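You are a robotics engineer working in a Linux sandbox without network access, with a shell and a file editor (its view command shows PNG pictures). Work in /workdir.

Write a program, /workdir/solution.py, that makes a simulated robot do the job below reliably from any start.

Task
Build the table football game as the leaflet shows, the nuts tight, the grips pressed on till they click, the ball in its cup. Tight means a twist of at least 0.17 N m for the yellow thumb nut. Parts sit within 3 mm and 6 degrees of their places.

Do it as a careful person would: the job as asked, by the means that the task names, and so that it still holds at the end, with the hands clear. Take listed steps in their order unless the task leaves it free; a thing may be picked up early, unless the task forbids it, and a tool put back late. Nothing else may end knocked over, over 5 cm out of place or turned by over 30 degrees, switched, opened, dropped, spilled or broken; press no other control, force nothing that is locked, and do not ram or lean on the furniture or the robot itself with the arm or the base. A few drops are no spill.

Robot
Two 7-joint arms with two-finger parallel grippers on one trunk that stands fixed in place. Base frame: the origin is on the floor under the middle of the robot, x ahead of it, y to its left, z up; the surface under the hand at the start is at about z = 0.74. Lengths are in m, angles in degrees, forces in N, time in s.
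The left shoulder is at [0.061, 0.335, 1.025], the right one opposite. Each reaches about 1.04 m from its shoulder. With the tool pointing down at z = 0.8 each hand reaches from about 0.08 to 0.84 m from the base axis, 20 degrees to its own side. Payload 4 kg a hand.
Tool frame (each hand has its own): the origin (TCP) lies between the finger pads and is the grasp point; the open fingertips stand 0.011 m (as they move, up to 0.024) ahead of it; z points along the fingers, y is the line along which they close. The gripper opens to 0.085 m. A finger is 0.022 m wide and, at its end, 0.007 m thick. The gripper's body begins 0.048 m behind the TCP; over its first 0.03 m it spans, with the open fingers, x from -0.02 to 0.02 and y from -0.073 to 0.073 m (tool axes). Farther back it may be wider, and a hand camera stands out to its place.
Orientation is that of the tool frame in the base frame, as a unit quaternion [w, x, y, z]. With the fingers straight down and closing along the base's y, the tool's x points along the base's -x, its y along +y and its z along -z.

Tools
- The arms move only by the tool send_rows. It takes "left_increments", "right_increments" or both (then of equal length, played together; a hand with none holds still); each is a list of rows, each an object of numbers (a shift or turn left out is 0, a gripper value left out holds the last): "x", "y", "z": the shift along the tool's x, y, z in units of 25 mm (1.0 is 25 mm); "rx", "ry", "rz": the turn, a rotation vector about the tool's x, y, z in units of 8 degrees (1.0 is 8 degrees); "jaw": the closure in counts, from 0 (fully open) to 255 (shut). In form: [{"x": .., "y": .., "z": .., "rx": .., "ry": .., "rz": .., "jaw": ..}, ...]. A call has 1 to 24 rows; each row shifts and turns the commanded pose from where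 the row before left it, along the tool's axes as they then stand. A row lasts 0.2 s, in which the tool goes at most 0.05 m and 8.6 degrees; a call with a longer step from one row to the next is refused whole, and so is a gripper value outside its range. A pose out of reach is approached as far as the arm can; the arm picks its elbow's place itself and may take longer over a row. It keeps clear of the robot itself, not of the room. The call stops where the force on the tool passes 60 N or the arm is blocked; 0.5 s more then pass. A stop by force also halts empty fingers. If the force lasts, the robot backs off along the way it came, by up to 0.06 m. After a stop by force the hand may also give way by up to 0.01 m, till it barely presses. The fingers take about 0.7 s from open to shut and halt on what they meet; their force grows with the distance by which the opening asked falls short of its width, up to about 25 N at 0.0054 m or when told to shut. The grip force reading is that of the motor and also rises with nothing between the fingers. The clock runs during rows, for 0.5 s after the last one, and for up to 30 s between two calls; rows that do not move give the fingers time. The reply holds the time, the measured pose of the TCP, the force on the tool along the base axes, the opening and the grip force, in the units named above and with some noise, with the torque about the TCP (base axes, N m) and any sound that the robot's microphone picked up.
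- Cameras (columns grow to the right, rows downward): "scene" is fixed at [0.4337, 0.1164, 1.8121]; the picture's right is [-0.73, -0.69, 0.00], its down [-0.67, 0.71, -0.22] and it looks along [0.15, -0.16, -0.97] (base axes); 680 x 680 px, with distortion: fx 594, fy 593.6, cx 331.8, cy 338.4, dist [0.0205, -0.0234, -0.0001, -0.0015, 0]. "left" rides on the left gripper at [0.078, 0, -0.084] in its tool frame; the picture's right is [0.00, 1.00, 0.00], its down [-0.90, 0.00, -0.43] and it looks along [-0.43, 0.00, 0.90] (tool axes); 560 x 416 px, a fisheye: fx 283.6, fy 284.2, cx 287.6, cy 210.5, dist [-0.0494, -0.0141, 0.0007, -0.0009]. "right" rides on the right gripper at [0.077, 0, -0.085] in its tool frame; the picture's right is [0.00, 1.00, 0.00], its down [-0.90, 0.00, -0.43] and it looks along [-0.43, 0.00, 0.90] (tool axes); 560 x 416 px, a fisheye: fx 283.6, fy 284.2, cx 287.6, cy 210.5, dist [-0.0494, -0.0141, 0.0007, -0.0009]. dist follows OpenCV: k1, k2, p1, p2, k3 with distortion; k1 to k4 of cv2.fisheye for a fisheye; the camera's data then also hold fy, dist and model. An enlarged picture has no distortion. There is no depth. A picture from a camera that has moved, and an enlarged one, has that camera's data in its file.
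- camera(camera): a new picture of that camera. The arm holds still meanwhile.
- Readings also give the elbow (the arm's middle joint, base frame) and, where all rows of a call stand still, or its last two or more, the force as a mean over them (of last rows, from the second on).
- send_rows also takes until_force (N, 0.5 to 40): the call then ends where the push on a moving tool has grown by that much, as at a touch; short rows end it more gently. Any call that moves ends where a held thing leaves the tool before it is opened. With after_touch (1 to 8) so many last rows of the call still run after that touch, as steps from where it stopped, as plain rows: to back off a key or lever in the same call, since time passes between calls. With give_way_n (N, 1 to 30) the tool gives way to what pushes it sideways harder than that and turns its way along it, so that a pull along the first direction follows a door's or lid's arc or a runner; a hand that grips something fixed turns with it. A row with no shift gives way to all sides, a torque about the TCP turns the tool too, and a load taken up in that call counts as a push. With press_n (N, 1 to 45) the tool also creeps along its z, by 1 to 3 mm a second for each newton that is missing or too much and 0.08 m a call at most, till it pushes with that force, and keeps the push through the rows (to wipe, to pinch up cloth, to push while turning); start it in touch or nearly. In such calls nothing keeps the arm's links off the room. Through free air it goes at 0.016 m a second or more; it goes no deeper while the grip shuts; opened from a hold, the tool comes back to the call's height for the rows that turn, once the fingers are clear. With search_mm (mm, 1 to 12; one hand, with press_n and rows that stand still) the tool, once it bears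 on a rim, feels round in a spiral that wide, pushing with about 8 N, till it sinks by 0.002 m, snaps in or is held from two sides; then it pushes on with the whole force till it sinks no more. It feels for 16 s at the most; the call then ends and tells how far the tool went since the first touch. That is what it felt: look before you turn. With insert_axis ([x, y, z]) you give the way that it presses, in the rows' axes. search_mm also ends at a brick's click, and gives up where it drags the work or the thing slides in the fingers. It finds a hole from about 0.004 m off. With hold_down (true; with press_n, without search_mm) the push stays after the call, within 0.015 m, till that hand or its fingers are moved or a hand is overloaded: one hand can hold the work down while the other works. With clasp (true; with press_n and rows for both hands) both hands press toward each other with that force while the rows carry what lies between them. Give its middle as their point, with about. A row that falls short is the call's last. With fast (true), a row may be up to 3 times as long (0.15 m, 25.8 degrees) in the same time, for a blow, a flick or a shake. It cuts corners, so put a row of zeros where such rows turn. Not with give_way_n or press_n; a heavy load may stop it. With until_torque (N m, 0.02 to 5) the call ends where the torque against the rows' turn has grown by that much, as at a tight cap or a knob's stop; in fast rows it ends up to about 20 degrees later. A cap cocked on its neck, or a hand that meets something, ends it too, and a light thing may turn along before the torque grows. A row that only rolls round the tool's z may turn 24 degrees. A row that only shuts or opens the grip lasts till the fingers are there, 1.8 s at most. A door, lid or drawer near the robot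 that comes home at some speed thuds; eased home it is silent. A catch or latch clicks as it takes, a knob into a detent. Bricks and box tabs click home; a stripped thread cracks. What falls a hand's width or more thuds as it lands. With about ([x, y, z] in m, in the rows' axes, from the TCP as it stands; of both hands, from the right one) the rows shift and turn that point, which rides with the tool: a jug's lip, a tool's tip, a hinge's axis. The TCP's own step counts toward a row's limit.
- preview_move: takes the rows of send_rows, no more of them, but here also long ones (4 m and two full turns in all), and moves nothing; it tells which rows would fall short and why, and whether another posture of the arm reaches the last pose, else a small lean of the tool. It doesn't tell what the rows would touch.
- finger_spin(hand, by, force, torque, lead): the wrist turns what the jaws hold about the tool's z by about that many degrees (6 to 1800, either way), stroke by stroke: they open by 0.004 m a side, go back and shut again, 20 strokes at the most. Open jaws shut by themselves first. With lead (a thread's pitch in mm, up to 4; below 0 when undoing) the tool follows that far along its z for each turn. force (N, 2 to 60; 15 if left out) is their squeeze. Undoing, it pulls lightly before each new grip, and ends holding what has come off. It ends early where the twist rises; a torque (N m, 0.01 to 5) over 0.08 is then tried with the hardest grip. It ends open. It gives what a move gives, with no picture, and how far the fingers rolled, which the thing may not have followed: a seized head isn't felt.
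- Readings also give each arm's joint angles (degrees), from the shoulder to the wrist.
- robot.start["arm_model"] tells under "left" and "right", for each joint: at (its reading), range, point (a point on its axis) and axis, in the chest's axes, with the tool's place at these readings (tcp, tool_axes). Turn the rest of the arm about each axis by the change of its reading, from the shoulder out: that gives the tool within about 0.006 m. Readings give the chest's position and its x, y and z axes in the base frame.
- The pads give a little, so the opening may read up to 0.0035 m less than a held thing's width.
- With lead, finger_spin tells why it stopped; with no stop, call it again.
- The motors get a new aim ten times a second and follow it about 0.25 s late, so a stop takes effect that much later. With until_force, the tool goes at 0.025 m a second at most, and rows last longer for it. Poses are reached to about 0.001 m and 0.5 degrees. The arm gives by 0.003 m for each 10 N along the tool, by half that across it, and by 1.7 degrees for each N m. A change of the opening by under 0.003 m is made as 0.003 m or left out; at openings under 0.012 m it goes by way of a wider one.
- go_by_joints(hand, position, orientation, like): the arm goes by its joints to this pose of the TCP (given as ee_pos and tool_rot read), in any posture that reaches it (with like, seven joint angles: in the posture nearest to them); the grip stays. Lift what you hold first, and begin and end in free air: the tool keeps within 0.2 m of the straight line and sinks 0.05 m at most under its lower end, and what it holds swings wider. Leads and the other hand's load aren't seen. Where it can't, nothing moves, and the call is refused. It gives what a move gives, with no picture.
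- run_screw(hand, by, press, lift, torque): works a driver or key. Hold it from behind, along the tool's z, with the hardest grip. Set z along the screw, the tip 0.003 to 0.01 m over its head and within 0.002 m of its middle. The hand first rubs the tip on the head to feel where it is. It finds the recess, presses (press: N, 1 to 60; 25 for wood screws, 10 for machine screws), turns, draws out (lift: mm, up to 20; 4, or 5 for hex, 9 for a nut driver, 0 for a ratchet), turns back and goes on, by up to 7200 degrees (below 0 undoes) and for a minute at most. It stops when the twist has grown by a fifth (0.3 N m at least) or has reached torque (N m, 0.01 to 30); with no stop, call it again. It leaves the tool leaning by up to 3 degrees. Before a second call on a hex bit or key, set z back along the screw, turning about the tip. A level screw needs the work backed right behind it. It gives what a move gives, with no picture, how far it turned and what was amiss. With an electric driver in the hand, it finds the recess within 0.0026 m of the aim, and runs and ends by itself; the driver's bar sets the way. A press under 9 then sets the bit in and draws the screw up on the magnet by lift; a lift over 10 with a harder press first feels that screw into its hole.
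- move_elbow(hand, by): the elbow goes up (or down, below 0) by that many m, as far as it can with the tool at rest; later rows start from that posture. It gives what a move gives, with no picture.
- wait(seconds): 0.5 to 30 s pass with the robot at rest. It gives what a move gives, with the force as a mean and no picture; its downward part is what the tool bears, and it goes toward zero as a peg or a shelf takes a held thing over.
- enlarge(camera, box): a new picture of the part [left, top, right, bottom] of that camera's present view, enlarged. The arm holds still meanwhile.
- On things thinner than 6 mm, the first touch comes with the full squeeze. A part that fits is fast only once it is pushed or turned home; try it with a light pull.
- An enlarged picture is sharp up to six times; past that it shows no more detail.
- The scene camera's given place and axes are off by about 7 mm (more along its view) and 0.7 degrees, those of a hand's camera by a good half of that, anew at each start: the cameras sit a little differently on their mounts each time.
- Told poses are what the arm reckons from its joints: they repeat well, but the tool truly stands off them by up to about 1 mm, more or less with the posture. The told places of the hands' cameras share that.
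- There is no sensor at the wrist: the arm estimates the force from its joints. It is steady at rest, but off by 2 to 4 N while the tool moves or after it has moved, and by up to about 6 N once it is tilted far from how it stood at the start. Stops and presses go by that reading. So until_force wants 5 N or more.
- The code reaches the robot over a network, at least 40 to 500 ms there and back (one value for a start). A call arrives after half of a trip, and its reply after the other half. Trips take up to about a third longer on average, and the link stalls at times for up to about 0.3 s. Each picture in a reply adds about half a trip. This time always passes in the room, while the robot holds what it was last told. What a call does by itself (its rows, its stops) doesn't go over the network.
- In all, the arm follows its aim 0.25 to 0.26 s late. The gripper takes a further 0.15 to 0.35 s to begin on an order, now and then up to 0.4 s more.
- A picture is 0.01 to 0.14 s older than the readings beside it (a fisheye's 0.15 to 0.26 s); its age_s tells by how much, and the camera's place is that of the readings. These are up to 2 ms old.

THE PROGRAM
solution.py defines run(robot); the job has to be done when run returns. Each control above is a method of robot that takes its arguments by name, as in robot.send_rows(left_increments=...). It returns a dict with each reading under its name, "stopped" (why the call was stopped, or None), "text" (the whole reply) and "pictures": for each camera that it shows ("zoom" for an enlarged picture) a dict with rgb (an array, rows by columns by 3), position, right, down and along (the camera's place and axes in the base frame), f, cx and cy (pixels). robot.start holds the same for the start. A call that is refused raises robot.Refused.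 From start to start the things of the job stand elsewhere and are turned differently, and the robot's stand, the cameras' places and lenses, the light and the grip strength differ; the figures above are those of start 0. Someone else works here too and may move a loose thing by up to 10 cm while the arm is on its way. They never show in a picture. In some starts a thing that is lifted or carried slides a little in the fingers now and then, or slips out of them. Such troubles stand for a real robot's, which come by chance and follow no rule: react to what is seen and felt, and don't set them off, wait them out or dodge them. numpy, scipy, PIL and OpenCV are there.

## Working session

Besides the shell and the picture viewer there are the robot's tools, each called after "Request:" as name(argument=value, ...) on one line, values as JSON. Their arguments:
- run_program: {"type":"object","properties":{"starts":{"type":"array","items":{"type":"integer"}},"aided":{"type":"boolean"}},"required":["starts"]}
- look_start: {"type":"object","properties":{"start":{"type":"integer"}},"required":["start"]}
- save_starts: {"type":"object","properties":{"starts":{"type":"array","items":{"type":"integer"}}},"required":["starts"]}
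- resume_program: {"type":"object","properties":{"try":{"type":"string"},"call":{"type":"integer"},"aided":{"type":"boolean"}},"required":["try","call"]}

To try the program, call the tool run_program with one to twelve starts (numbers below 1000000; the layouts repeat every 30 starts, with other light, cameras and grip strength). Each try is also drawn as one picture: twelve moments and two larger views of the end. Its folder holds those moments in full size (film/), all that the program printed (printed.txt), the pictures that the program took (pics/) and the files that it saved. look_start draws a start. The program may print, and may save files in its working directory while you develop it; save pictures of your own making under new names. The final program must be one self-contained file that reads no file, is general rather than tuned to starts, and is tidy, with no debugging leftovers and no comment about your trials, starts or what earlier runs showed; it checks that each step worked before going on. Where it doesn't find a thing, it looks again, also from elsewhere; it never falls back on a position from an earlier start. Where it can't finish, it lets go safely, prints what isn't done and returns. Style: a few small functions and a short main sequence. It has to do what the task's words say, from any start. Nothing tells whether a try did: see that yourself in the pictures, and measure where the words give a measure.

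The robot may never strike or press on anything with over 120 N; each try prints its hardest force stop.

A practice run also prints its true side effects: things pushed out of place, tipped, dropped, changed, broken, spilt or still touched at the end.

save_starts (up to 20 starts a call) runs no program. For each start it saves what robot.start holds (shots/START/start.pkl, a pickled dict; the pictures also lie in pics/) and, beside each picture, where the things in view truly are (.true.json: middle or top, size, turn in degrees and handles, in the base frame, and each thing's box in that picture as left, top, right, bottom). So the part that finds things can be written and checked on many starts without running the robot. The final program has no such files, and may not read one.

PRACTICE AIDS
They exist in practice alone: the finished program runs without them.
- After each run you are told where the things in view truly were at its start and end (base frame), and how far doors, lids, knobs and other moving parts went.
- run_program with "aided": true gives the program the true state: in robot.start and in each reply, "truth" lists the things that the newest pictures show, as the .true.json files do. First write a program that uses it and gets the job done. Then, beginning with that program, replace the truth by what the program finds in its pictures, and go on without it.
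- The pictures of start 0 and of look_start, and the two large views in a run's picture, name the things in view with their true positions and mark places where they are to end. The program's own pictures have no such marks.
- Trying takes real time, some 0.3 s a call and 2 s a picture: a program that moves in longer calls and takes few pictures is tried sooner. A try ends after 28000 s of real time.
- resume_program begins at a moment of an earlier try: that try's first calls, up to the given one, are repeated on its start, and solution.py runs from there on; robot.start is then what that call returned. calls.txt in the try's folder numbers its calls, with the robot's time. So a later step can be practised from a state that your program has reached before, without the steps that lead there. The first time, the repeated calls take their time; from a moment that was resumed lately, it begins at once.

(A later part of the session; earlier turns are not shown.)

View /workdir/dev/v2.png

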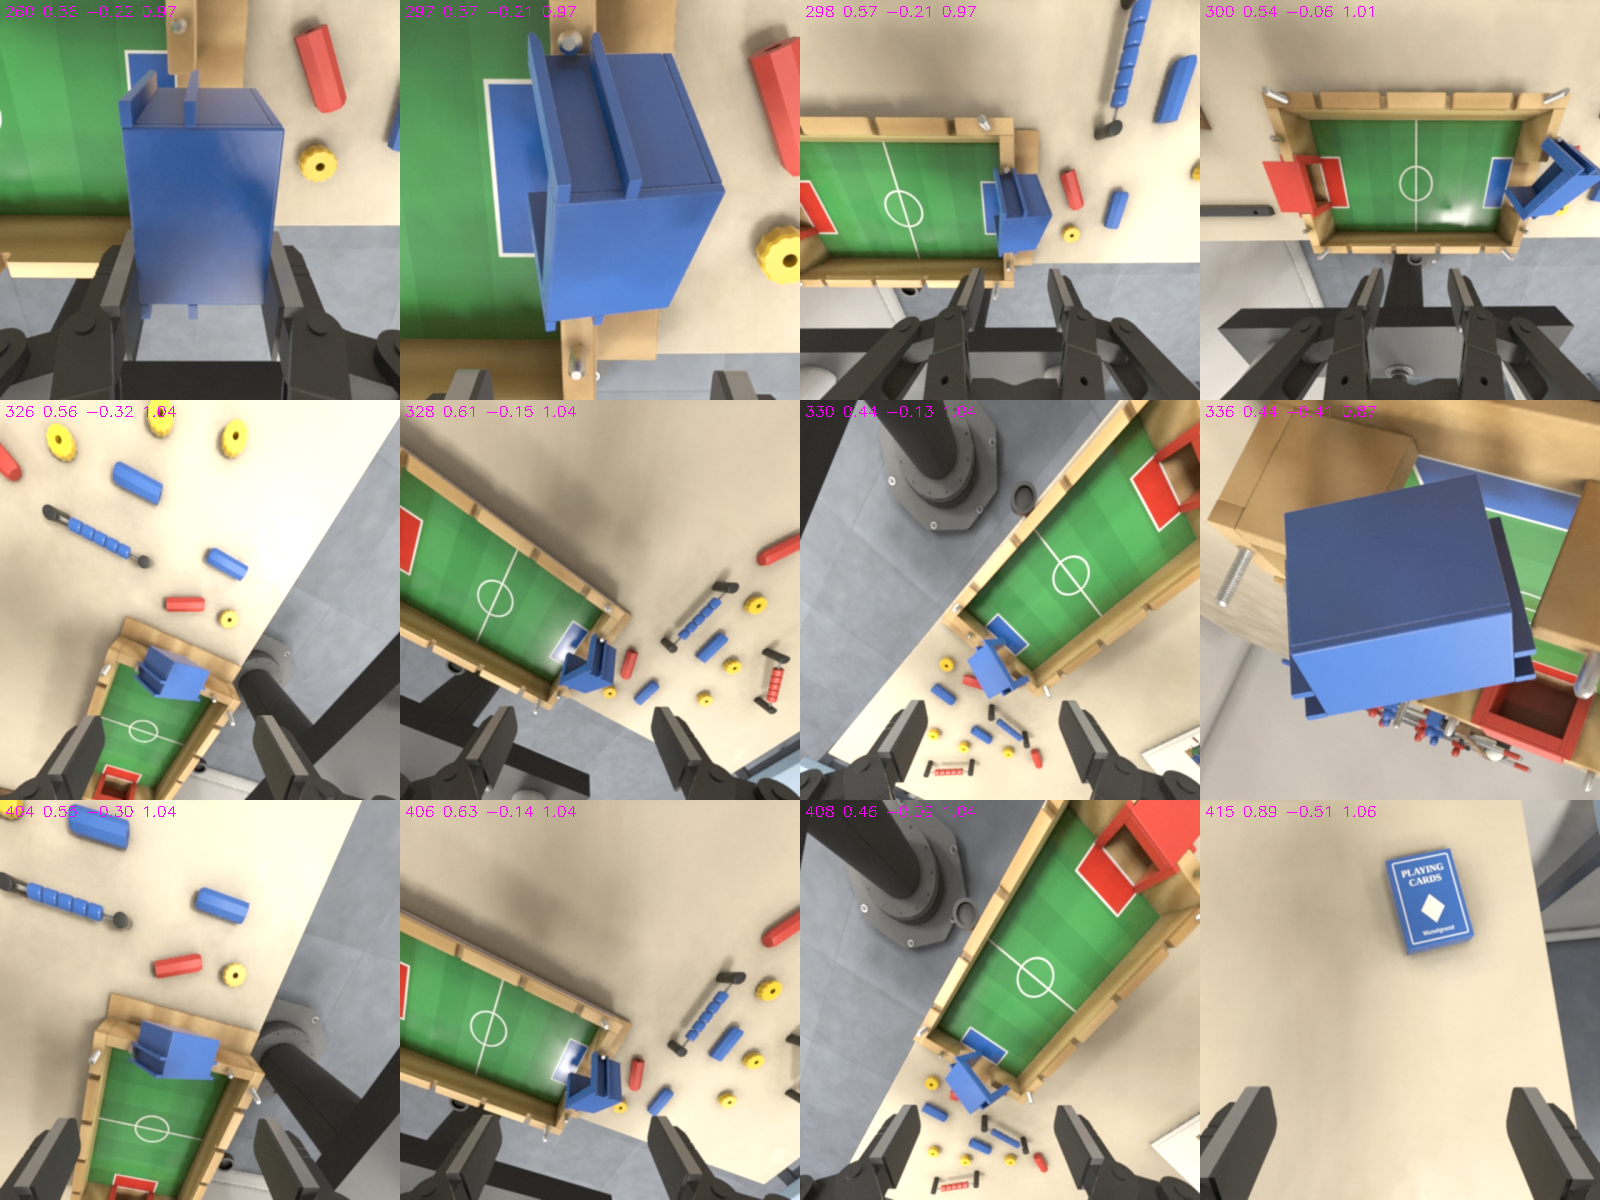

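View /workdir/dev/v.png

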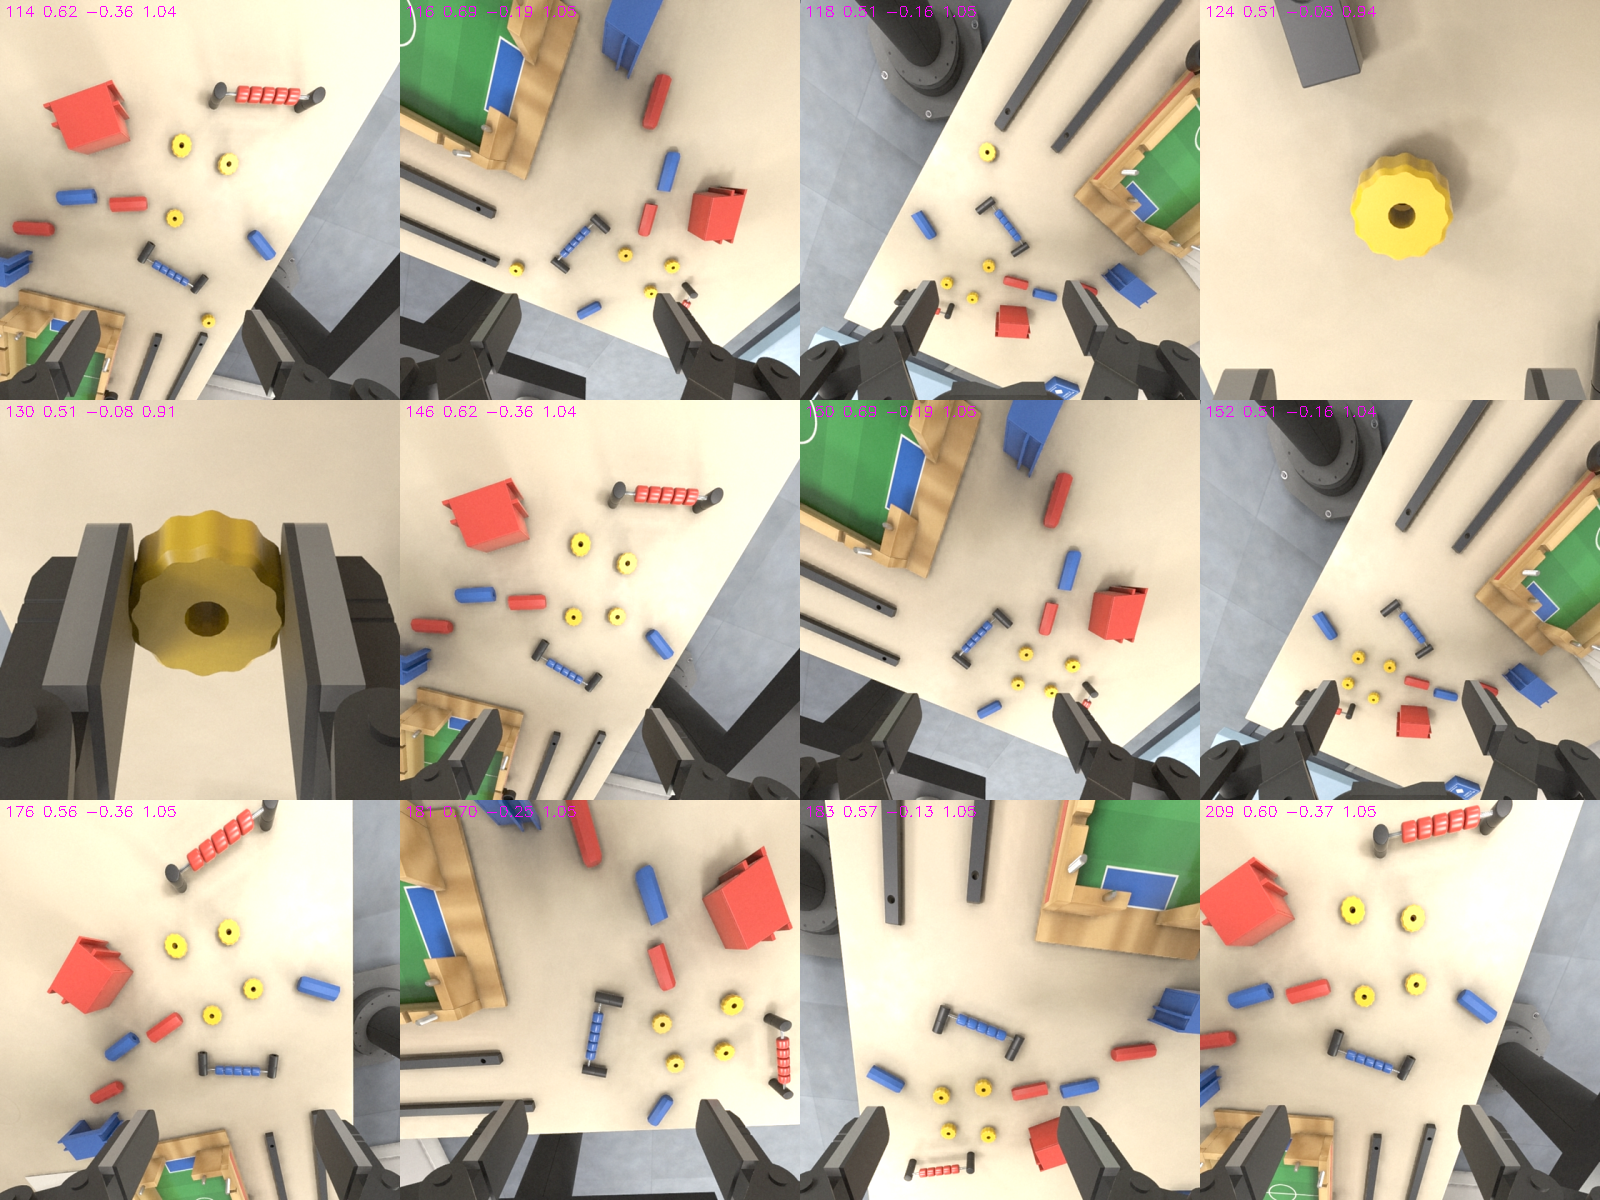

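```bash
cd /workdir/dev; cat sim.py | head -70
```

```text
# offline planner check: sim.py layouts...
import pickle,glob,sys,json,time
for f in 'a_base b_vision c_models d_find e_shop f_steps'.split(): exec(open('/workdir/dev/'+f+'.py').read())
log=show=save=strict=lambda *a:None
class R: pass
def make(s):
    r=R(); r.start=pickle.load(open('/workdir/shots/%d/start.pkl'%s,'rb'));shop=Shop(r);shop.backdrop=np.zeros(SIZE,'f4')
    T=[]
    for f in glob.glob('/workdir/shots/%d/pics/*.true.json'%s):
        t=json.load(open(f));t=t['things'] if isinstance(t,dict) else t
        T+=[x for x in t if not any(x['name']==y['name'] and np.allclose(x['centre'],y['centre'],atol=.003) for y in T)]
    edge=0.45 if s in(6,12,16) else 0.40
    g=np.moveaxis(np.indices(SIZE),0,-1)*CELL+LOW;shop.top=((g[...,0]>edge)&(np.abs(g[...,1])<.7)).astype('u1')
    for x in T:
        n=x['name'];P=shift(*x['centre'][:2],TABLE)
        if 'cabinet' in n: shop.cabinet.pose=P@turn(z=x['yaw'])@mm(y=15)
        elif 'ball' in n: shop.rack.pose=P@mm(102)
        else:
            p=next((p for p in shop.loose() if p.pose is None and p.name==n.replace('rod grip','grip')),None)
            if p: p.pose=P@turn(z=x['yaw']+{'bar':90,'grip':-90}.get(p.kind,0))@p.lies[0]
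    rng=np.random.default_rng(s)
    if shop.rack.pose is None: shop.rack.pose=shift(.68,.37,TABLE)
    for p in shop.loose():
        while p.pose is None:
            P=shift(rng.uniform(edge+.04,edge+.44),rng.uniform(-.5,-.15),TABLE)@turn(z=rng.uniform(0,360))@p.lies[0]
            if not (grown(shop.heights(),.025)*footprint(placed(p.shape,P),LOW,SIZE)).any(): p.pose=P
    return shop
def go(shop,p,ends):
    out=''
    for _ in range(5):
        leg=route(shop,p,ends)
        if leg is None: raise Trouble('no way '+p.name)
        arm,g,a,b,last=leg
        out+='%s%d/%d%s'%('' if arm.side==p.side else '!',round(steepness(a@g.tool)),round(steepness(b@g.tool)),'w%d'%g.width if p.kind=='goal' else '')+('' if last else '>')
        p.pose=b
        if not last and corners_of(p.solids())[:,2].min()>TABLE+.002:
            out+='D';p.pose=shift(z=-.007)@b if p.kind!='rail' else shift(*b[:2,3],TABLE)@turn(z=np.degrees(np.arctan2(b[1,0],b[0,0])))@p.lies[0]
        if last: return out
if __name__=='__main__':
  for s in map(int,sys.argv[1:]):
    t=time.time();shop=make(s);o=[]
    try:
        ko=reserved(shop)
        for p in sorted(shop.loose(), key=lambda part: -corners_of(part.shape)[:, 2].max()):
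            if (ko*footprint(p.solids(),LOW,SIZE)).any(): o.append('clr:'+p.kind+go(shop,p,lambda arm: table_stops(shop,p,arm,p.lies[:1])))
        shop.cabinet.pose=shift(.009,-.004 if s%2 else .004)@work_place(shop)@turn(z=3 if s%4<2 else -3);o.append('| y%d'%heading(shop.cabinet.pose))
        for p in shop.parts:
            if p.berth is not None: p.pose,p.berth=shop.rack.pose@p.berth,None;shop.stock()
            o.append(p.kind+go(shop,p,lambda arm: seating(shop,p,arm)))
            assert take_seat(shop,p,p.pose)
            if p.kind=='grip':
                rod=min((r for r in shop.parts if r.kind=='rod'),key=lambda r:abs(r.seat[0,3]-p.seat[0,3]));arm=shop.arms['left']
                room,home=Room(arm,shop,shop.solids(shop.cabinet)),shop.cabinet.pose@rod.seat
                c=min(room.cost(home@mm(x=-20)@g.tool,0) for g in pinches([(-123,0,0)],0,10,rolls=(-35,-25,25,35),leans=(0,)) if (home@g.tool)[1,2]<0);o.append('b%.1f'%c)
    except Trouble as e: o.append('FAIL '+str(e))
    print(s,'%ds'%(time.time()-t),' '.join(x for x in o if not(x.endswith('0/0') and x[-4].isalpha()) and not x.endswith('goal0/0w61') and not x in('b0.8','b0.9')),flush=True)
```

```bash
cd /workdir/dev && cat e_shop.py
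```

```text
# ---------------------------------------------------------------- the work table

WIDE = [90, 0, 470, 380]
LOW, HIGH = np.array([0.28, -0.76]), np.array([1.06, 0.88])
SIZE = tuple(np.ceil((HIGH - LOW) / CELL).astype(int))
CLEAR, UNDER = TABLE + 0.115, TABLE + 0.04


class Shop:
    """The arms, the parts and what is known of where they are."""

    def __init__(self, robot):
        self.robot = robot
        self.arms = {side: Arm(robot, side) for side in ("left", "right")}
        self.parts = kit()
        self.cabinet, self.rack = Part("cabinet", cabinet_shape()), Part("rack", rack_shape())
        self.top, self.backdrop, self.retries = None, None, 0
        self.stock()

    def stock(self):
        """The rack's shape takes in what is still in it."""
        inside = [part for part in self.parts if part.berth is not None]
        self.rack.shape = rack_shape() + [solid for part in inside for solid in placed(part.shape, part.berth)]

    def loose(self):
        return [part for part in self.parts if part.seat is None and part.berth is None]

    def solids(self, *but):
        return [solid for part in [self.cabinet, self.rack] + self.loose() if part not in but for solid in part.solids()]

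    def heights(self, *but):
        return np.maximum(footprint(self.solids(*but), LOW, SIZE), self.backdrop)

    def use(self, side):
        """The arm on that side, with the other one out of its way."""
        for arm in self.arms.values():
            if arm.side != side:
                park(arm)
        return self.arms[side]

    def variation(self):
        """Between -1 and 1, and different after each mishap, so that a new look is taken from elsewhere."""
        return wrap(0.76 * self.retries, 2.0)


def cells(points):
    return tuple(np.clip(np.round((np.asarray(points)[..., :2] - LOW) / CELL).astype(int), 0, np.array(SIZE) - 1).T)


def overhead(arm, pose):
    """The pose raised till hand and load clear everything, and drawn in till the arm reaches it."""
    lowest = apply(pose, hand_points(0))[:, 2].min()
    if arm.load:
        lowest = min(lowest, foot(arm.load, pose @ arm.held))
    raised = shift(z=max(0, CLEAR - lowest + (steepness(pose) / 2500 if arm.load else 0.05))) @ pose
    options = (shift(*part * (arm.shoulder - pose[:3, 3])[:2]) @ raised for part in np.arange(0, 0.4, 0.01))
    return next((option for option in options if arm.posture(option, 16, 2) is not None), raised)


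def travel(arm, target):
    """Go to a pose; unless it is close by, over the top of everything."""
    distance, angle = gap(arm.aim, target)
    over = [overhead(arm, pose) for pose in (arm.aim, target) if distance > 0.012 or angle > 8]
    if over and arm.load is None and abs(arm.joints[2] + 20) > 25 and arm.posture(over[1], 0, 0) is not None:
        arm.move(over[0])
        over = [] if arm.swing(over[1]) else over[1:]
    arm.move(*over, target)
    distance, angle = gap(arm.pose, target)
    show(arm, "SHORT", distance > 0.005 or angle > 2.5)
    if distance > 0.015 or angle > 6:
        arm.barred.append(target)
        raise Trouble(f"the {arm.side} hand doesn't get there")


def park(arm):
    rest = downward([0.38, 0.55 * arm.sign, 1.02])
    if gap(arm.pose, rest)[0] > 0.02:
        travel(arm, rest)


def spread(arm):
    """Rise clear of everything and open the fingers, so that they hide little."""
    if arm.opening < 0.08:
        arm.move(overhead(arm, arm.aim))
        arm.jaws(85)


def sidestep(arm, count=1):
    """Move the camera a little, which also takes it out of a glare."""
    way = turn(z=70 * (1 - count))[:3, :3] @ (arm.aim[:3, 1] * [1, 1, 0])
    travel(arm, overhead(arm, shift(*0.07 * way * np.sign(way @ (arm.shoulder - arm.aim[:3, 3]))) @ arm.aim))


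def framing(arm, solids, margin):
    """The square of the hand camera's fisheye picture that holds these solids."""
    points = apply(inv(arm.pose @ arm.camera @ arm.mount), corners_of(solids))
    across = np.linalg.norm(points[:, :2], axis=1, keepdims=True) + 1e-9
    angle = np.arctan2(across, points[:, 2:])
    pixels = points[:, :2] / across * angle * (1 + arm.lens["dist"][0] * angle ** 2) * arm.lens["f"]
    pixels = np.clip(pixels + [arm.lens["cx"], arm.lens["cy"]], WIDE[:2], WIDE[2:])
    size = int(np.clip(np.ptp(pixels, axis=0).max() + 2 * margin, 130, 380))
    left, top = np.clip((pixels.min(0) + pixels.max(0) - size) // 2, WIDE[:2], np.subtract(WIDE[2:], size)).astype(int).tolist()
    return [left, top, left + size, top + size]


def look(arm, at=None, margin=25):
    """A view from the hand's camera: one enlarged on some solids, or a wide one in which the load counts as hidden."""
    picture = arm.robot.enlarge(camera=arm.side, box=framing(arm, at, margin) if at else WIDE)["pictures"]["zoom"]
    arm.pose = camera_pose(picture) @ inv(arm.camera)
    load = masked(placed(arm.load.shape, arm.held)) if arm.load and not at else []
    return View(picture, arm.balance, arm.mount, placed(hand_shape(1000 * arm.opening) + load, arm.pose))


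# ---------------------------------------------------------------- surveying and searching

NEEDED, SURE = {"goal": 0.25, "grip": 0.25, "ball": 0.2, "rail": 0.12}, 0.4


def locate(shop, part, plan, anyhow=False):
    """The quality and pose of the best match for the part where nothing else is known to be.

    It is sought standing on the table or, with anyhow, lying in any way on anything.
    """
    around, anyhow = shop.solids(part), anyhow and part.seats
    table = (shop.top * (shop.backdrop < TABLE + 0.05))[cells(plan.grid)].T * (plan.grid[..., 0] < (1.04 if anyhow else 0.96))
    tops = {TABLE: table * (grown(footprint(around, plan.low, plan.size), 0.004) == 0)}
    if anyhow:
        near = grown(footprint(shop.cabinet.solids() + shop.rack.solids(), plan.low, plan.size), 0.02) > 0
        tops.update({TABLE + height: near for height in ((0.012, 0.046, 0.062) if part.kind == "ball" else (0.012, 0.062, 0.076))})
    guesses = [guess for lie in (part.lies + part.hangs if anyhow else part.lies[:1]) for height, allowed in tops.items()
               if allowed.any() for guess in plan.matches(part, lie, height, allowed, 2 if anyhow else 3)]
    results = settle(part, plan.views, guesses, around)
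    tilted = rummage(part, plan.views, results, around) if anyhow and part.kind != "ball" else [(0.0, None)]
    log("locate", part.name, *results[:3], "tilted", *tilted[:2])
    quality, pose = results[0] if results[0][0] > 0.85 * tilted[0][0] else tilted[0]
    return quality, pose if quality > NEEDED.get(part.kind, 0.15) else None


def scan(shop, side):
    """Views of this arm's half of the table."""
    arm, views = shop.use(side), []
    spread(arm)
    for x, y, lean in ((0.5, 0.47 + 0.05 * arm.sign, 0), (0.7, 0.42, -20), (0.7, 0.15, -20), (0.5, 0.12, 0)):
        travel(arm, overhead(arm, downward([x, y * arm.sign + 0.06 * shop.variation(), 1.0], 15 * shop.variation(), lean)))
        views.append(look(arm))
    return views


def calibrate(shop, arm, views, spot):
    """Find how the camera sits on its mount, from views of the cabinet with the hand turned."""
    views, pose, mount = list(views), shop.cabinet.pose, arm.mount
    for aside, yaw in ((0, 120), (0, 30), (0, -60), (0.12, -120)):
        travel(arm, overhead(arm, downward(np.add(spot, [0, aside * arm.sign, 0]), yaw * arm.sign)))
        views.append(look(arm))
    for search in (0.012, 0.004):
        pose, share, change = fit(views, shop.cabinet.shape, pose, FLAT, shop.solids(shop.cabinet), search, [5, 5, 5, 0.5, 0.5, 0.5])
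        mount = mount @ change
    log("calibrate", arm.side, share, pose, mount)
    if share > 0.85 * arm.fitness:
        shop.cabinet.pose, arm.mount, arm.fitness = pose, mount, share


def map_table(shop, plan):
    """Find the table's top and the things on it, and heights to keep over for what stands at its back."""
    bare = cv2.morphologyEx((plan.layer("table", TABLE) > 0.6).astype(np.uint8), cv2.MORPH_OPEN, np.ones((7, 7)))
    patches = cv2.findContours(bare, cv2.RETR_EXTERNAL, cv2.CHAIN_APPROX_SIMPLE)[0]
    outline = np.vstack([patch for patch in patches if cv2.contourArea(patch) > 0.08 * max(map(cv2.contourArea, patches))])
    shop.top = cv2.fillConvexPoly(np.zeros_like(bare), np.round(cv2.boxPoints(cv2.minAreaRect(outline))).astype(np.int32), 1)
    for part in [shop.rack] + sorted(shop.loose(), key=lambda part: ["bar", "goal", "rail", "grip", "nut"].index(part.kind)):
        part.pose = locate(shop, part, plan)[1]
    strange = (1 - bare) * shop.top * (plan.grid[..., 0] > 0.82) * (grown(shop.heights(), 0.02) == 0)
    strange = cv2.morphologyEx(strange, cv2.MORPH_OPEN, np.ones((15, 15)))
    shop.backdrop = strange * (TABLE + 0.02 + 1.5 * clearance(strange))


def survey(shop):
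    """Tune both hands' cameras to the light and to their mounts, and map the table."""
    shop.top, shop.backdrop, views = np.ones(SIZE, np.uint8), np.zeros(SIZE, np.float32), []
    for side in ("right", "left"):
        arm = shop.arms[side]
        arm.balance = np.ones(3)
        own = scan(shop, side)
        arm.balance = table_colour(own[1])
        for view in own:
            view.rgb /= arm.balance / arm.balance.mean()
        if shop.cabinet.pose is None:
            shop.cabinet.pose = locate(shop, shop.cabinet, Plan(own, (0.4, -0.3), (0.96, 0.4)))[1]
        need(shop.cabinet)
        calibrate(shop, arm, own, [0.6, 0.03, 0.95])
        views += own
    map_table(shop, Plan(views, LOW, HIGH))
    need(shop.rack, *shop.loose())


def study(shop, part, near):
    """Look at a place from three sides; gives the quality and pose of the best match for the part there."""
    point, reach = np.clip(near[:2, 3], [0.42, -0.64], [0.95, 0.72]), 0.11 + radius(part.shape)
    arm, views = shop.use("left" if point[1] > 0 else "right"), []
    bearing = np.degrees(np.arctan2(*(point - arm.shoulder[:2])[::-1]))
    square = placed([("hidden", np.array([[x, y, 0] for x in (-reach, reach) for y in (-reach, reach)]))], shift(*point, TABLE + 0.03))
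    spread(arm)
    for yaw in np.array([-100, 0, 100]) + 25 * shop.variation():
        poses = [shift(*point, TABLE) @ turn(z=bearing) @ turn(y=-lean) @ downward([0, 0, 0.17 + 0.3 * reach], yaw) @ shift(x=0.04)
                 for lean in range(0, 50, 8)]
        travel(arm, overhead(arm, next((pose for pose in poses if arm.posture(pose) is not None), poses[0])))
        views.append(look(arm, square, 0))
    return locate(shop, part, Plan(views, point - reach, point + reach, shop.solids()), anyhow=True)


def need(*things):
    for thing in things:
        if thing.pose is None:
            raise Trouble(f"the {thing.name} isn't found")


def review(shop):
    """Look over the table again, and search for what isn't where it should be: near there, or else anywhere."""
    views, things = scan(shop, "left") + scan(shop, "right"), [shop.cabinet, shop.rack] + shop.loose()
    for thing in things:
        quality = thing.pose is not None and settle(thing, views, [thing.pose], shop.solids(thing), turns=1)[0][0]
        log("review", thing.name, quality)
        if quality < 0.25:
            thing.lose()
    for thing in (thing for thing in things if thing.pose is None):
        finds = [(0.0, None) if thing.last is None else study(shop, thing, thing.last)]
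        if finds[0][0] < SURE and (guess := locate(shop, thing, Plan(views, LOW, HIGH, shop.solids()), anyhow=True)[1]) is not None:
            finds.append(study(shop, thing, guess))
        thing.pose = max(finds, key=lambda find: find[0])[1]


# ---------------------------------------------------------------- choosing grasps and places

class Room:
    """Rates poses of an arm by reach and by the room left round the fingers, which may reach under the rods."""

    def __init__(self, arm, shop, solids, care=1.0, back=0.09):
        low = [solid for solid in solids if solid[1][:, 2].min() < UNDER]
        maps = [np.maximum(np.maximum(footprint(some, LOW, SIZE), shop.backdrop), TABLE) for some in (low, solids)]
        self.layers = [(np.dstack([grown(heights, by) for heights in maps]), care * cost)
                       for by, cost in ((0, np.inf), (0.002, 6), (0.006, 2), (0.012, 0.5))]
        self.arm, self.back = arm, back

    def cost(self, tool, opening, steepest=STEEPEST):
        if steepness(tool) > steepest:
            return np.inf
        points = apply(tool, hand_points(opening))
        under = cells(points) + ((points[:, 2] > UNDER) * 1,)
        cost = next((cost for layer, cost in self.layers if (layer[under] > points[:, 2]).any()), 0) + steepness(tool) / 30
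        for pose, bend, margin in ((tool, 22, 8), (tool @ shift(z=-self.back), 10, 4), (shift(z=0.06) @ tool, 10, 4)):
            barred = any(np.less(gap(pose, other), (0.03, 20)).all() for other in self.arm.barred)
            if cost == np.inf or barred or (joints := self.arm.posture(pose, bend, margin)) is None:
                return np.inf
            cost += ((joints[6] / 150) ** 4 + (joints[5] / 110) ** 12 + (15 / joints[3]) ** 2) / 3
        return cost

    def leaving(self, tool, grasp):
        return self.cost(tool, wide(grasp))


def wide(grasp):
    """The opening with which a grasp is begun where there is room."""
    return 85 if grasp.width > 60 else grasp.width + 14


def entering(room, tool, grasp):
    """The cost of beginning a grasp and the opening for it, which is narrow only if it has to be."""
    cost = room.cost(tool, wide(grasp))
    return (cost, wide(grasp)) if cost < np.inf else (8 + room.cost(tool, grasp.width + 7), grasp.width + 7)


class Stop:
    """Poses in which a part may be left, each with an effort, and the best of them for each grasp; it is taken from the first."""

    def __init__(self, part, poses, rate):
        poses = [(effort, pose @ twist) for effort, pose in poses for twist in part.twists] or [(np.inf, np.eye(4))]
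        table = np.array([[effort + rate(pose @ grasp.tool, grasp) for grasp in part.grasps] for effort, pose in poses])
        self.costs, self.poses = table.min(0), [poses[index][1] for index in table.argmin(0)]
        self.taking = table[:len(part.twists)].min(0)

    def to(self, other):
        return (self.taking + other.costs).min()


def spots(shop, part, arm):
    """Places on the bare table within reach and out of the cabinet's way, the best first.

    Good ones are roomy, near and, for small things that could bounce off the table, well back from its edge.
    """
    inside, bare = clearance(shop.top), clearance(shop.heights(part) == 0)
    room = np.minimum(np.minimum(bare, inside + 0.012), np.minimum(clearance(1 - reserved(shop)) + 0.012, 0.04))
    room[(inside < 0.014) | (reserved(shop) > 0)] = 0
    grid = np.moveaxis(np.indices(SIZE), 0, -1) * CELL + LOW
    near = (np.linalg.norm(grid - arm.shoulder[:2], axis=2) < 0.67) * (grid[..., 1] * arm.sign > -0.05) * (np.abs(grid[..., 1]) < 0.6)
    merit = 0.2 * np.minimum(inside, 0.13) * (part.kind != "rail") - 0.04 * np.linalg.norm(grid - part.pose[:2, 3], axis=2)
< truncated lines 298-305 >
...], shift(*grid[cell], TABLE) @ turn(z=yaw)))
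    return [spot for _, spot in sorted(found, key=lambda spot: -spot[0])][:8]


def table_stops(shop, part, arm, lies):
    """Rests on the table; the part may fall a little into a lie that the fingers can't lay it in."""
    room, places = Room(arm, shop, shop.solids(part)), spots(shop, part, arm)
    return [Stop(part, [(drop + 0.1 * rank, spot @ mm(z=drop) @ lie) for drop in (0, 7)], room.leaving)
            for lie in lies for rank, spot in enumerate(places)]


def rack_stops(shop, part, arm):
    """Rests across the emptied rack, where there is room to set a rail on its edge so that it tips onto its broad side."""
    if part.kind != "rail" or any(other.kind == "rod" and other.berth is not None for other in shop.parts):
        return []
    room, edgeways = Room(arm, shop, shop.solids(part)), [mm(z=3.5) @ turn(x=roll) for roll in (-30, 30)]
    return [Stop(part, [(7, shop.rack.pose @ mm(x, y, 58) @ way @ part.lies[0]) for way in [np.eye(4)] + edgeways], room.leaving)
            for x, y in product((-30, 0, 30), (-46, 46))]


def route(shop, part, ends):
    """The first leg of the easiest way to one of the stops that ends(arm) gives, with rests in between if need be.

    Gives the arm, the grasp, the part's poses at both ends of the leg and whether that is all of the way, or None.
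    """
    for arm in sorted(shop.arms.values(), key=lambda arm: arm.side != part.side):
        room, goals = Room(arm, shop, shop.solids(part)), ends(arm)
        start = Stop(part, [(0, part.pose)],
                     lambda tool, grasp: entering(room, tool, grasp)[0] + 2 * max(0, part.tried.count(grasp) - 1))
        for lies in ((), part.lies[:1], part.lies) if start.costs.min() < np.inf else ():
            stops = goals + (table_stops(shop, part, arm, lies) + rack_stops(shop, part, arm) if lies else [])
            onward = [0 if stop in goals else np.inf for stop in stops]
            for _ in range(3):
                onward = [min([own] + [5 + stop.to(other) + rest for other, rest in zip(stops, onward)])
                          for stop, own in zip(stops, onward)]
            ways = [(start.to(stop) + rest, stop) for stop, rest in zip(stops, onward)]
            cost, stop = min(ways, key=lambda way: way[0], default=(np.inf, None))
            if cost < np.inf:
                best = (start.costs + stop.costs).argmin()
                log("route", part.name, arm.side, cost, part.grasps[best].width, start.poses[best] @ part.grasps[best].tool, stop.poses[best] @ part.grasps[best].tool, stop in goals)
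                return arm, part.grasps[best], start.poses[best], stop.poses[best], stop in goals
    return None


# ---------------------------------------------------------------- picking and putting

def overhang(views, pose):
    """How far along itself a rail lies from this pose, by where its ends are seen, or None; its sides can't tell."""
    stations, misses = np.mgrid[76:236, -5:6, 0:1].reshape(3, 160, 11).T / 1000, []
    for view, side in product(views, (-1, 1)):
        pixels = view.project(apply(pose, side * stations))
        seen = (sample(view.draw([]), pixels) == 0).all(0) & ((pixels > 0) & (pixels < len(view.rgb) - 1)).all((0, 2))
        shade = median_filter(np.percentile(sample(view.rgb, pixels).max(-1), 20, axis=0), 19)
        steps = (shade[10:] > 1.3 * shade[6:-4] + 0.04) & np.logical_and.accumulate(seen)[10:]
        if steps.any():
            end = stations[5, steps.argmax() + 10]
            sight = apply(inv(pose), view.pose[:3, 3]) - side * end
            misses.append(side * (end[0] - 0.152 - 0.006 * abs(sight[0]) / np.hypot(*sight[1:])))
    return min(misses, key=abs, default=None)


def inspect(shop, arm, part):
    """Look closely at where the part lies, again from elsewhere while it is in doubt."""
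    views, circular = [], part.kind == "ball" or part.kind == "nut" and abs(part.pose[2, 2]) > 0.95
    for needed in (0.4, 0.25, 0.05 if part.kind == "rail" else 0.8 * NEEDED.get(part.kind, 0.15)):
        if views:
            sidestep(arm, len(views))
        views.append(look(arm, part.solids()))
        results = settle(part, views, [part.pose], shop.solids(part), ROUND if circular else FLAT, 0.005, 1 if circular else None)
        quality, pose = results[0]
        log("inspect", part.name, quality, results[1][0], pose, gap(part.pose, pose) if pose is not None else None)
        along = overhang(views, pose) if part.kind == "rail" and pose is not None else 0
        log("end", along)
        if quality > needed and along is not None:
            part.pose = pose @ shift(x=along if abs(along) > 0.004 else 0)
            return
    if shop.rack.pose is not None and gap(shop.rack.pose, part.pose)[0] < 0.12:
        shop.rack.lose()
    part.lose()
    raise Trouble(f"the {part.name} isn't where it was")


def sight_load(arm):
    """How well the load is seen in the fingers and how it has moved there; it is taken to have slid only if that is plain."""
    shape = placed(arm.load.shape, arm.held)
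    view = look(arm, placed(shape, arm.pose), 35)
    seen = arm.pose @ shift(*np.median(arm.skews, 0))
    poses = [fit([view], shape, seen, freedom, search=0.005)[0] for freedom in ([2, 0.5] + [0.01] * 4, [4, 0.5, 3, 0.01, 4, 0.01])]
    shifted, slid = ((view.agreement(placed(shape, pose)), inv(seen) @ pose) for pose in poses)
    log("hold", arm.load.name, view.agreement(placed(shape, seen)), shifted[0], slid[0], shifted[1][:3, 3] * 1000, slid[1][:3, 3] * 1000, rotvec(slid[1])[1], true_hold(arm), np.median(arm.skews, 0) * 1000)
    sunk, tipped = abs(slid[1][2, 3]), abs(rotvec(slid[1])[1])
    plain = slid[0] > shifted[0] + 0.1 + (sunk / 0.02) ** 2 and (sunk > 0.0018 or tipped > 2.5)
    return slid if plain or arm.load.kind == "rail" and tipped > 6 else shifted


def inspect_hold(arm, fresh=False, limit=5):
    """Allow for where the load sits in the fingers, up to so many mm and degrees.

    An offset that fresh grasps keep showing is the camera's own skew.
    """
    if arm.load.kind == "ball":
        return
    quality, change = sight_load(arm)
    if quality < 0.35:
        sidestep(arm)
        quality, change = sight_load(arm)
    distance, angle = gap(np.eye(4), change)
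    if fresh and angle < 0.5:
        skew = np.median(arm.skews, 0)
        arm.skews.append(skew + change[:3, 3])
        change = shift(*skew - np.median(arm.skews, 0)) @ change
    if quality > 0.3:
        arm.held = change @ arm.held
    if quality <= 0.3 or 1000 * distance > limit or angle > limit:
        raise Trouble(f"the {arm.load.name} has slid in the fingers")


def grab(arm, part, grasp):
    """Go down over the part and shut the fingers on it."""
    tool = part.pose @ grasp.tool @ shift(z=-0.004 * (part.kind == "ball"))
    travel(arm, tool @ shift(z=-0.09))
    part.lose()
    arm.check(arm.move(tool, until_force=8), f"no way down to the {part.name}")
    arm.trim(tool)
    if np.linalg.norm(arm.force) > 13:
        raise Trouble(f"the fingers bear on something by the {part.name}")
    if part.kind == "ball":
        arm.jaws(23)
        arm.move(arm.aim @ shift(z=0.008), step=0.001, until_force=5)
        show(arm, "rim")
    arm.jaws(0)
    log("grasp", part.name, arm.opening, grasp.width)
    if not -4.5 < 1000 * arm.opening - grasp.width < (3 if part.kind == "rail" else 2):
        raise Trouble(f"the fingers missed the {part.name}")
    held, centred = inv(arm.pose) @ part.last, inv(grasp.tool)
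    arm.load, arm.held, arm.source = part, shift(held[0, 3] - centred[0, 3], 0, held[2, 3] - centred[2, 3]) @ centred, part.last


def pick(shop, arm, part, grasp, planned):
    """Lift the part; tells False, and leaves it, if from close by or by its width it turns out to lie otherwise."""
    shop.use(arm.side).jaws(entering(Room(arm, shop, shop.solids(part)), planned @ grasp.tool, grasp)[1])
    travel(arm, planned @ grasp.tool @ shift(z=-0.09))
    part.pose = planned
    inspect(shop, arm, part)
    if gap(planned, part.pose)[1] > 20:
        return False
    grab(arm, part, grasp)
    if part.kind == "rail" and abs(narrower := grasp.width - 1000 * arm.opening) > 1:
        release(arm)
        part.pose = mm(z=narrower / 2) @ arm.source @ turn(x=90)
        return False
    arm.check(arm.move(shift(z=0.06) @ arm.aim, until_force=15), f"the {part.name} isn't lifted")
    return True


def release(arm, by=9):
    """Open the fingers by so many mm and draw them back."""
    part, arm.load = arm.load, None
    part.last = arm.pose @ arm.held
    arm.jaws(1000 * arm.opening + (4 if part.kind == "ball" else by))
    arm.move(arm.aim @ shift(z=-0.06))


def touch_down(arm, pose):
    """Lower the load to a pose, keeping the hand off the table; gives how far above that it came to bear on something."""
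    tool = pose @ inv(arm.held)
    spare = apply(tool, hand_points(round(1000 * arm.opening) + 14))[:, 2].min() - TABLE
    travel(arm, shift(z=0.06) @ tool)
    arm.move(shift(z=-min(0.006, spare - 0.0005)) @ tool, until_force=6)
    show(arm, "set down")
    return arm.pose[2, 3] - tool[2, 3]


def foot(part, pose):
    """The height of the part's lowest point."""
    return corners_of(placed(part.shape, pose))[:, 2].min()


def set_down(shop, arm, pose):
    """Leave the load at a rest, and look for it there if it had to fall a little."""
    part, short = arm.load, touch_down(arm, pose)
    if short > 0.012:
        raise Trouble(f"something is in the way of the {part.name}")
    ground = foot(part, pose)
    racked = ground > TABLE + 0.02
    release(arm, 24 if racked else 14)
    if racked:
        pose = shift(z=ground - foot(part, on_face(pose))) @ on_face(pose)
    falls = short > 0.004 or not racked and ground > TABLE + 0.002
    part.pose = study(shop, part, pose)[1] if falls else pose
    need(part)


def lying_on(shop, area):
    """The loose parts that lie on these cells of the table, the tallest first."""
    parts = [part for part in shop.loose() if part.pose is not None and foot(part, part.pose) < TABLE + 0.005
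             and (area * footprint(part.solids(), LOW, SIZE)).any()]
    return sorted(parts, key=lambda part: -corners_of(part.solids())[:, 2].max())


def aside(shop, part):
    return lambda arm: table_stops(shop, part, arm, part.lies if part.kind == "rail" else part.lies[:1])


def over(shop, part, above):
    """The cells where other things reach higher than the part's foot: those clear above it, or the rest."""
    bottom, top = np.percentile(corners_of(part.solids())[:, 2], [0, 100])
    solids = [(colour, corners) for colour, corners in shop.solids(part)
              if corners[:, 2].max() > bottom + 0.003 and (corners[:, 2].min() > top) == above]
    return footprint(solids, LOW, SIZE) > 0


def way_out(shop, part):
    """The shift along the ground that brings the part most into the open and into reach, or None."""
    walls, own = over(shop, part, False) | (shop.top == 0), np.argwhere(footprint(part.solids(), LOW, SIZE))
    room = np.minimum(clearance(~(walls | over(shop, part, True))), 0.045)

    def rate(way):
        under = cells(LOW + own * CELL + way[:2])
        far = min(np.linalg.norm((part.pose[:3, 3] + way - arm.shoulder)[:2]) for arm in shop.arms.values())
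        return walls[under].sum(), room[under].min() - 0.1 * np.linalg.norm(way) - 0.5 * max(0, far - 0.68)

    (touching, score), best = rate(np.zeros(3)), None
    for spin in spins(15):
        for way in np.arange(0.008, 0.1, 0.004)[:, None] * spin[:3, 0]:
            hits, value = rate(way)
            if hits > touching:
                break
            if value > score + 0.001:
                score, best = value, way
    return best


def slide_out(shop, part):
    """Press on a part that the fingers can't get round and slide it into the open; tells whether there was a way."""
    corners, way = corners_of(part.solids()), way_out(shop, part)
    if way is None or corners[:, 2].min() > TABLE + 0.016:
        return False
    tops = [np.r_[solid.mean(0)[:2], solid[:, 2].max()] for _, solid in part.solids()]
    middle = max(tops, key=lambda top: top[2] - 0.5 * np.linalg.norm((top - corners.mean(0))[:2])) - 0.003 * way / np.linalg.norm(way)
    reach = 0.014 * part.pose[:3, 0] * [1, 1, 0] * (part.kind not in ("nut", "ball"))
    options, bearing = [], np.degrees(np.arctan2(way[1], way[0]))
    for arm in shop.arms.values():
        room = Room(arm, shop, shop.solids(part))
        for aside, aslant, lean, yaw in product((0, -1, 1), range(0, 360, 45), (0, 15, 25, 35, 48), range(0, 360, 90)):
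            tool = turn(z=bearing + aslant) @ turn(y=lean) @ downward([0, 0, 0], yaw)
            tips = apply(tool, corners_of(hand_shape(0)[:2]))
            tool = shift(*middle + aside * reach - tips[tips[:, 2] < tips[:, 2].min() + 0.0003].mean(0)) @ tool
            options.append((room.cost(tool, 0) + room.cost(shift(*way) @ tool, 0) + 3 * abs(aside) + aslant / 1e4, arm, tool))
    cost, arm, tool = min(options, key=lambda option: option[0])
    log("slide", part.name, way * 1000, cost, arm.side, tool)
    if cost == np.inf:
        return False
    shop.use(arm.side).jaws(0)
    travel(arm, tool @ shift(z=-0.07))
    part.lose()
    arm.move(tool @ shift(z=0.004), until_force=5)
    show(arm, "pressed")
    arm.push(-0.002 * UP)
    show(arm, "pressed")
    arm.move(shift(*way) @ arm.aim, step=0.004, until_force=25)
    show(arm, "slid")
    arm.move(arm.aim @ shift(z=-0.07))
    part.pose = study(shop, part, shift(*way) @ part.last)[1]
    log("slid to", part.last, part.pose)
    need(part)
    return True


def unblock(shop, part):
    """Make room for the fingers: put a neighbour aside, or slide it or the part away; tells whether there was a way."""
    others = [other for other in lying_on(shop, grown(footprint(part.solids(), LOW, SIZE), 0.03)) if other is not part]
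    for other in others:
        if route(shop, other, aside(shop, other)):
            set_down(shop, *fetch(shop, other, aside(shop, other)))
            return True
    return any(slide_out(shop, thing) for thing in [part] + others)


def fetch(shop, part, ends):
    """Take the part in a grasp that suits one of the ends; gives the arm and the pose that it is bound for."""
    for _ in range(8):
        covered = (over(shop, part, True) * footprint(part.solids(), LOW, SIZE)).any()
        leg = None if covered else route(shop, part, ends)
        if leg is None and not unblock(shop, part):
            break
        if leg is not None:
            arm, grasp, start, end, last = leg
            part.tried.append(grasp)
            if pick(shop, arm, part, grasp, start):
                inspect_hold(arm, fresh=True, limit=5 if last else 12)
                if last:
                    return arm, end
                set_down(shop, arm, end)
    part.lose()
    raise Trouble(f"no way is found to move the {part.name}")
```

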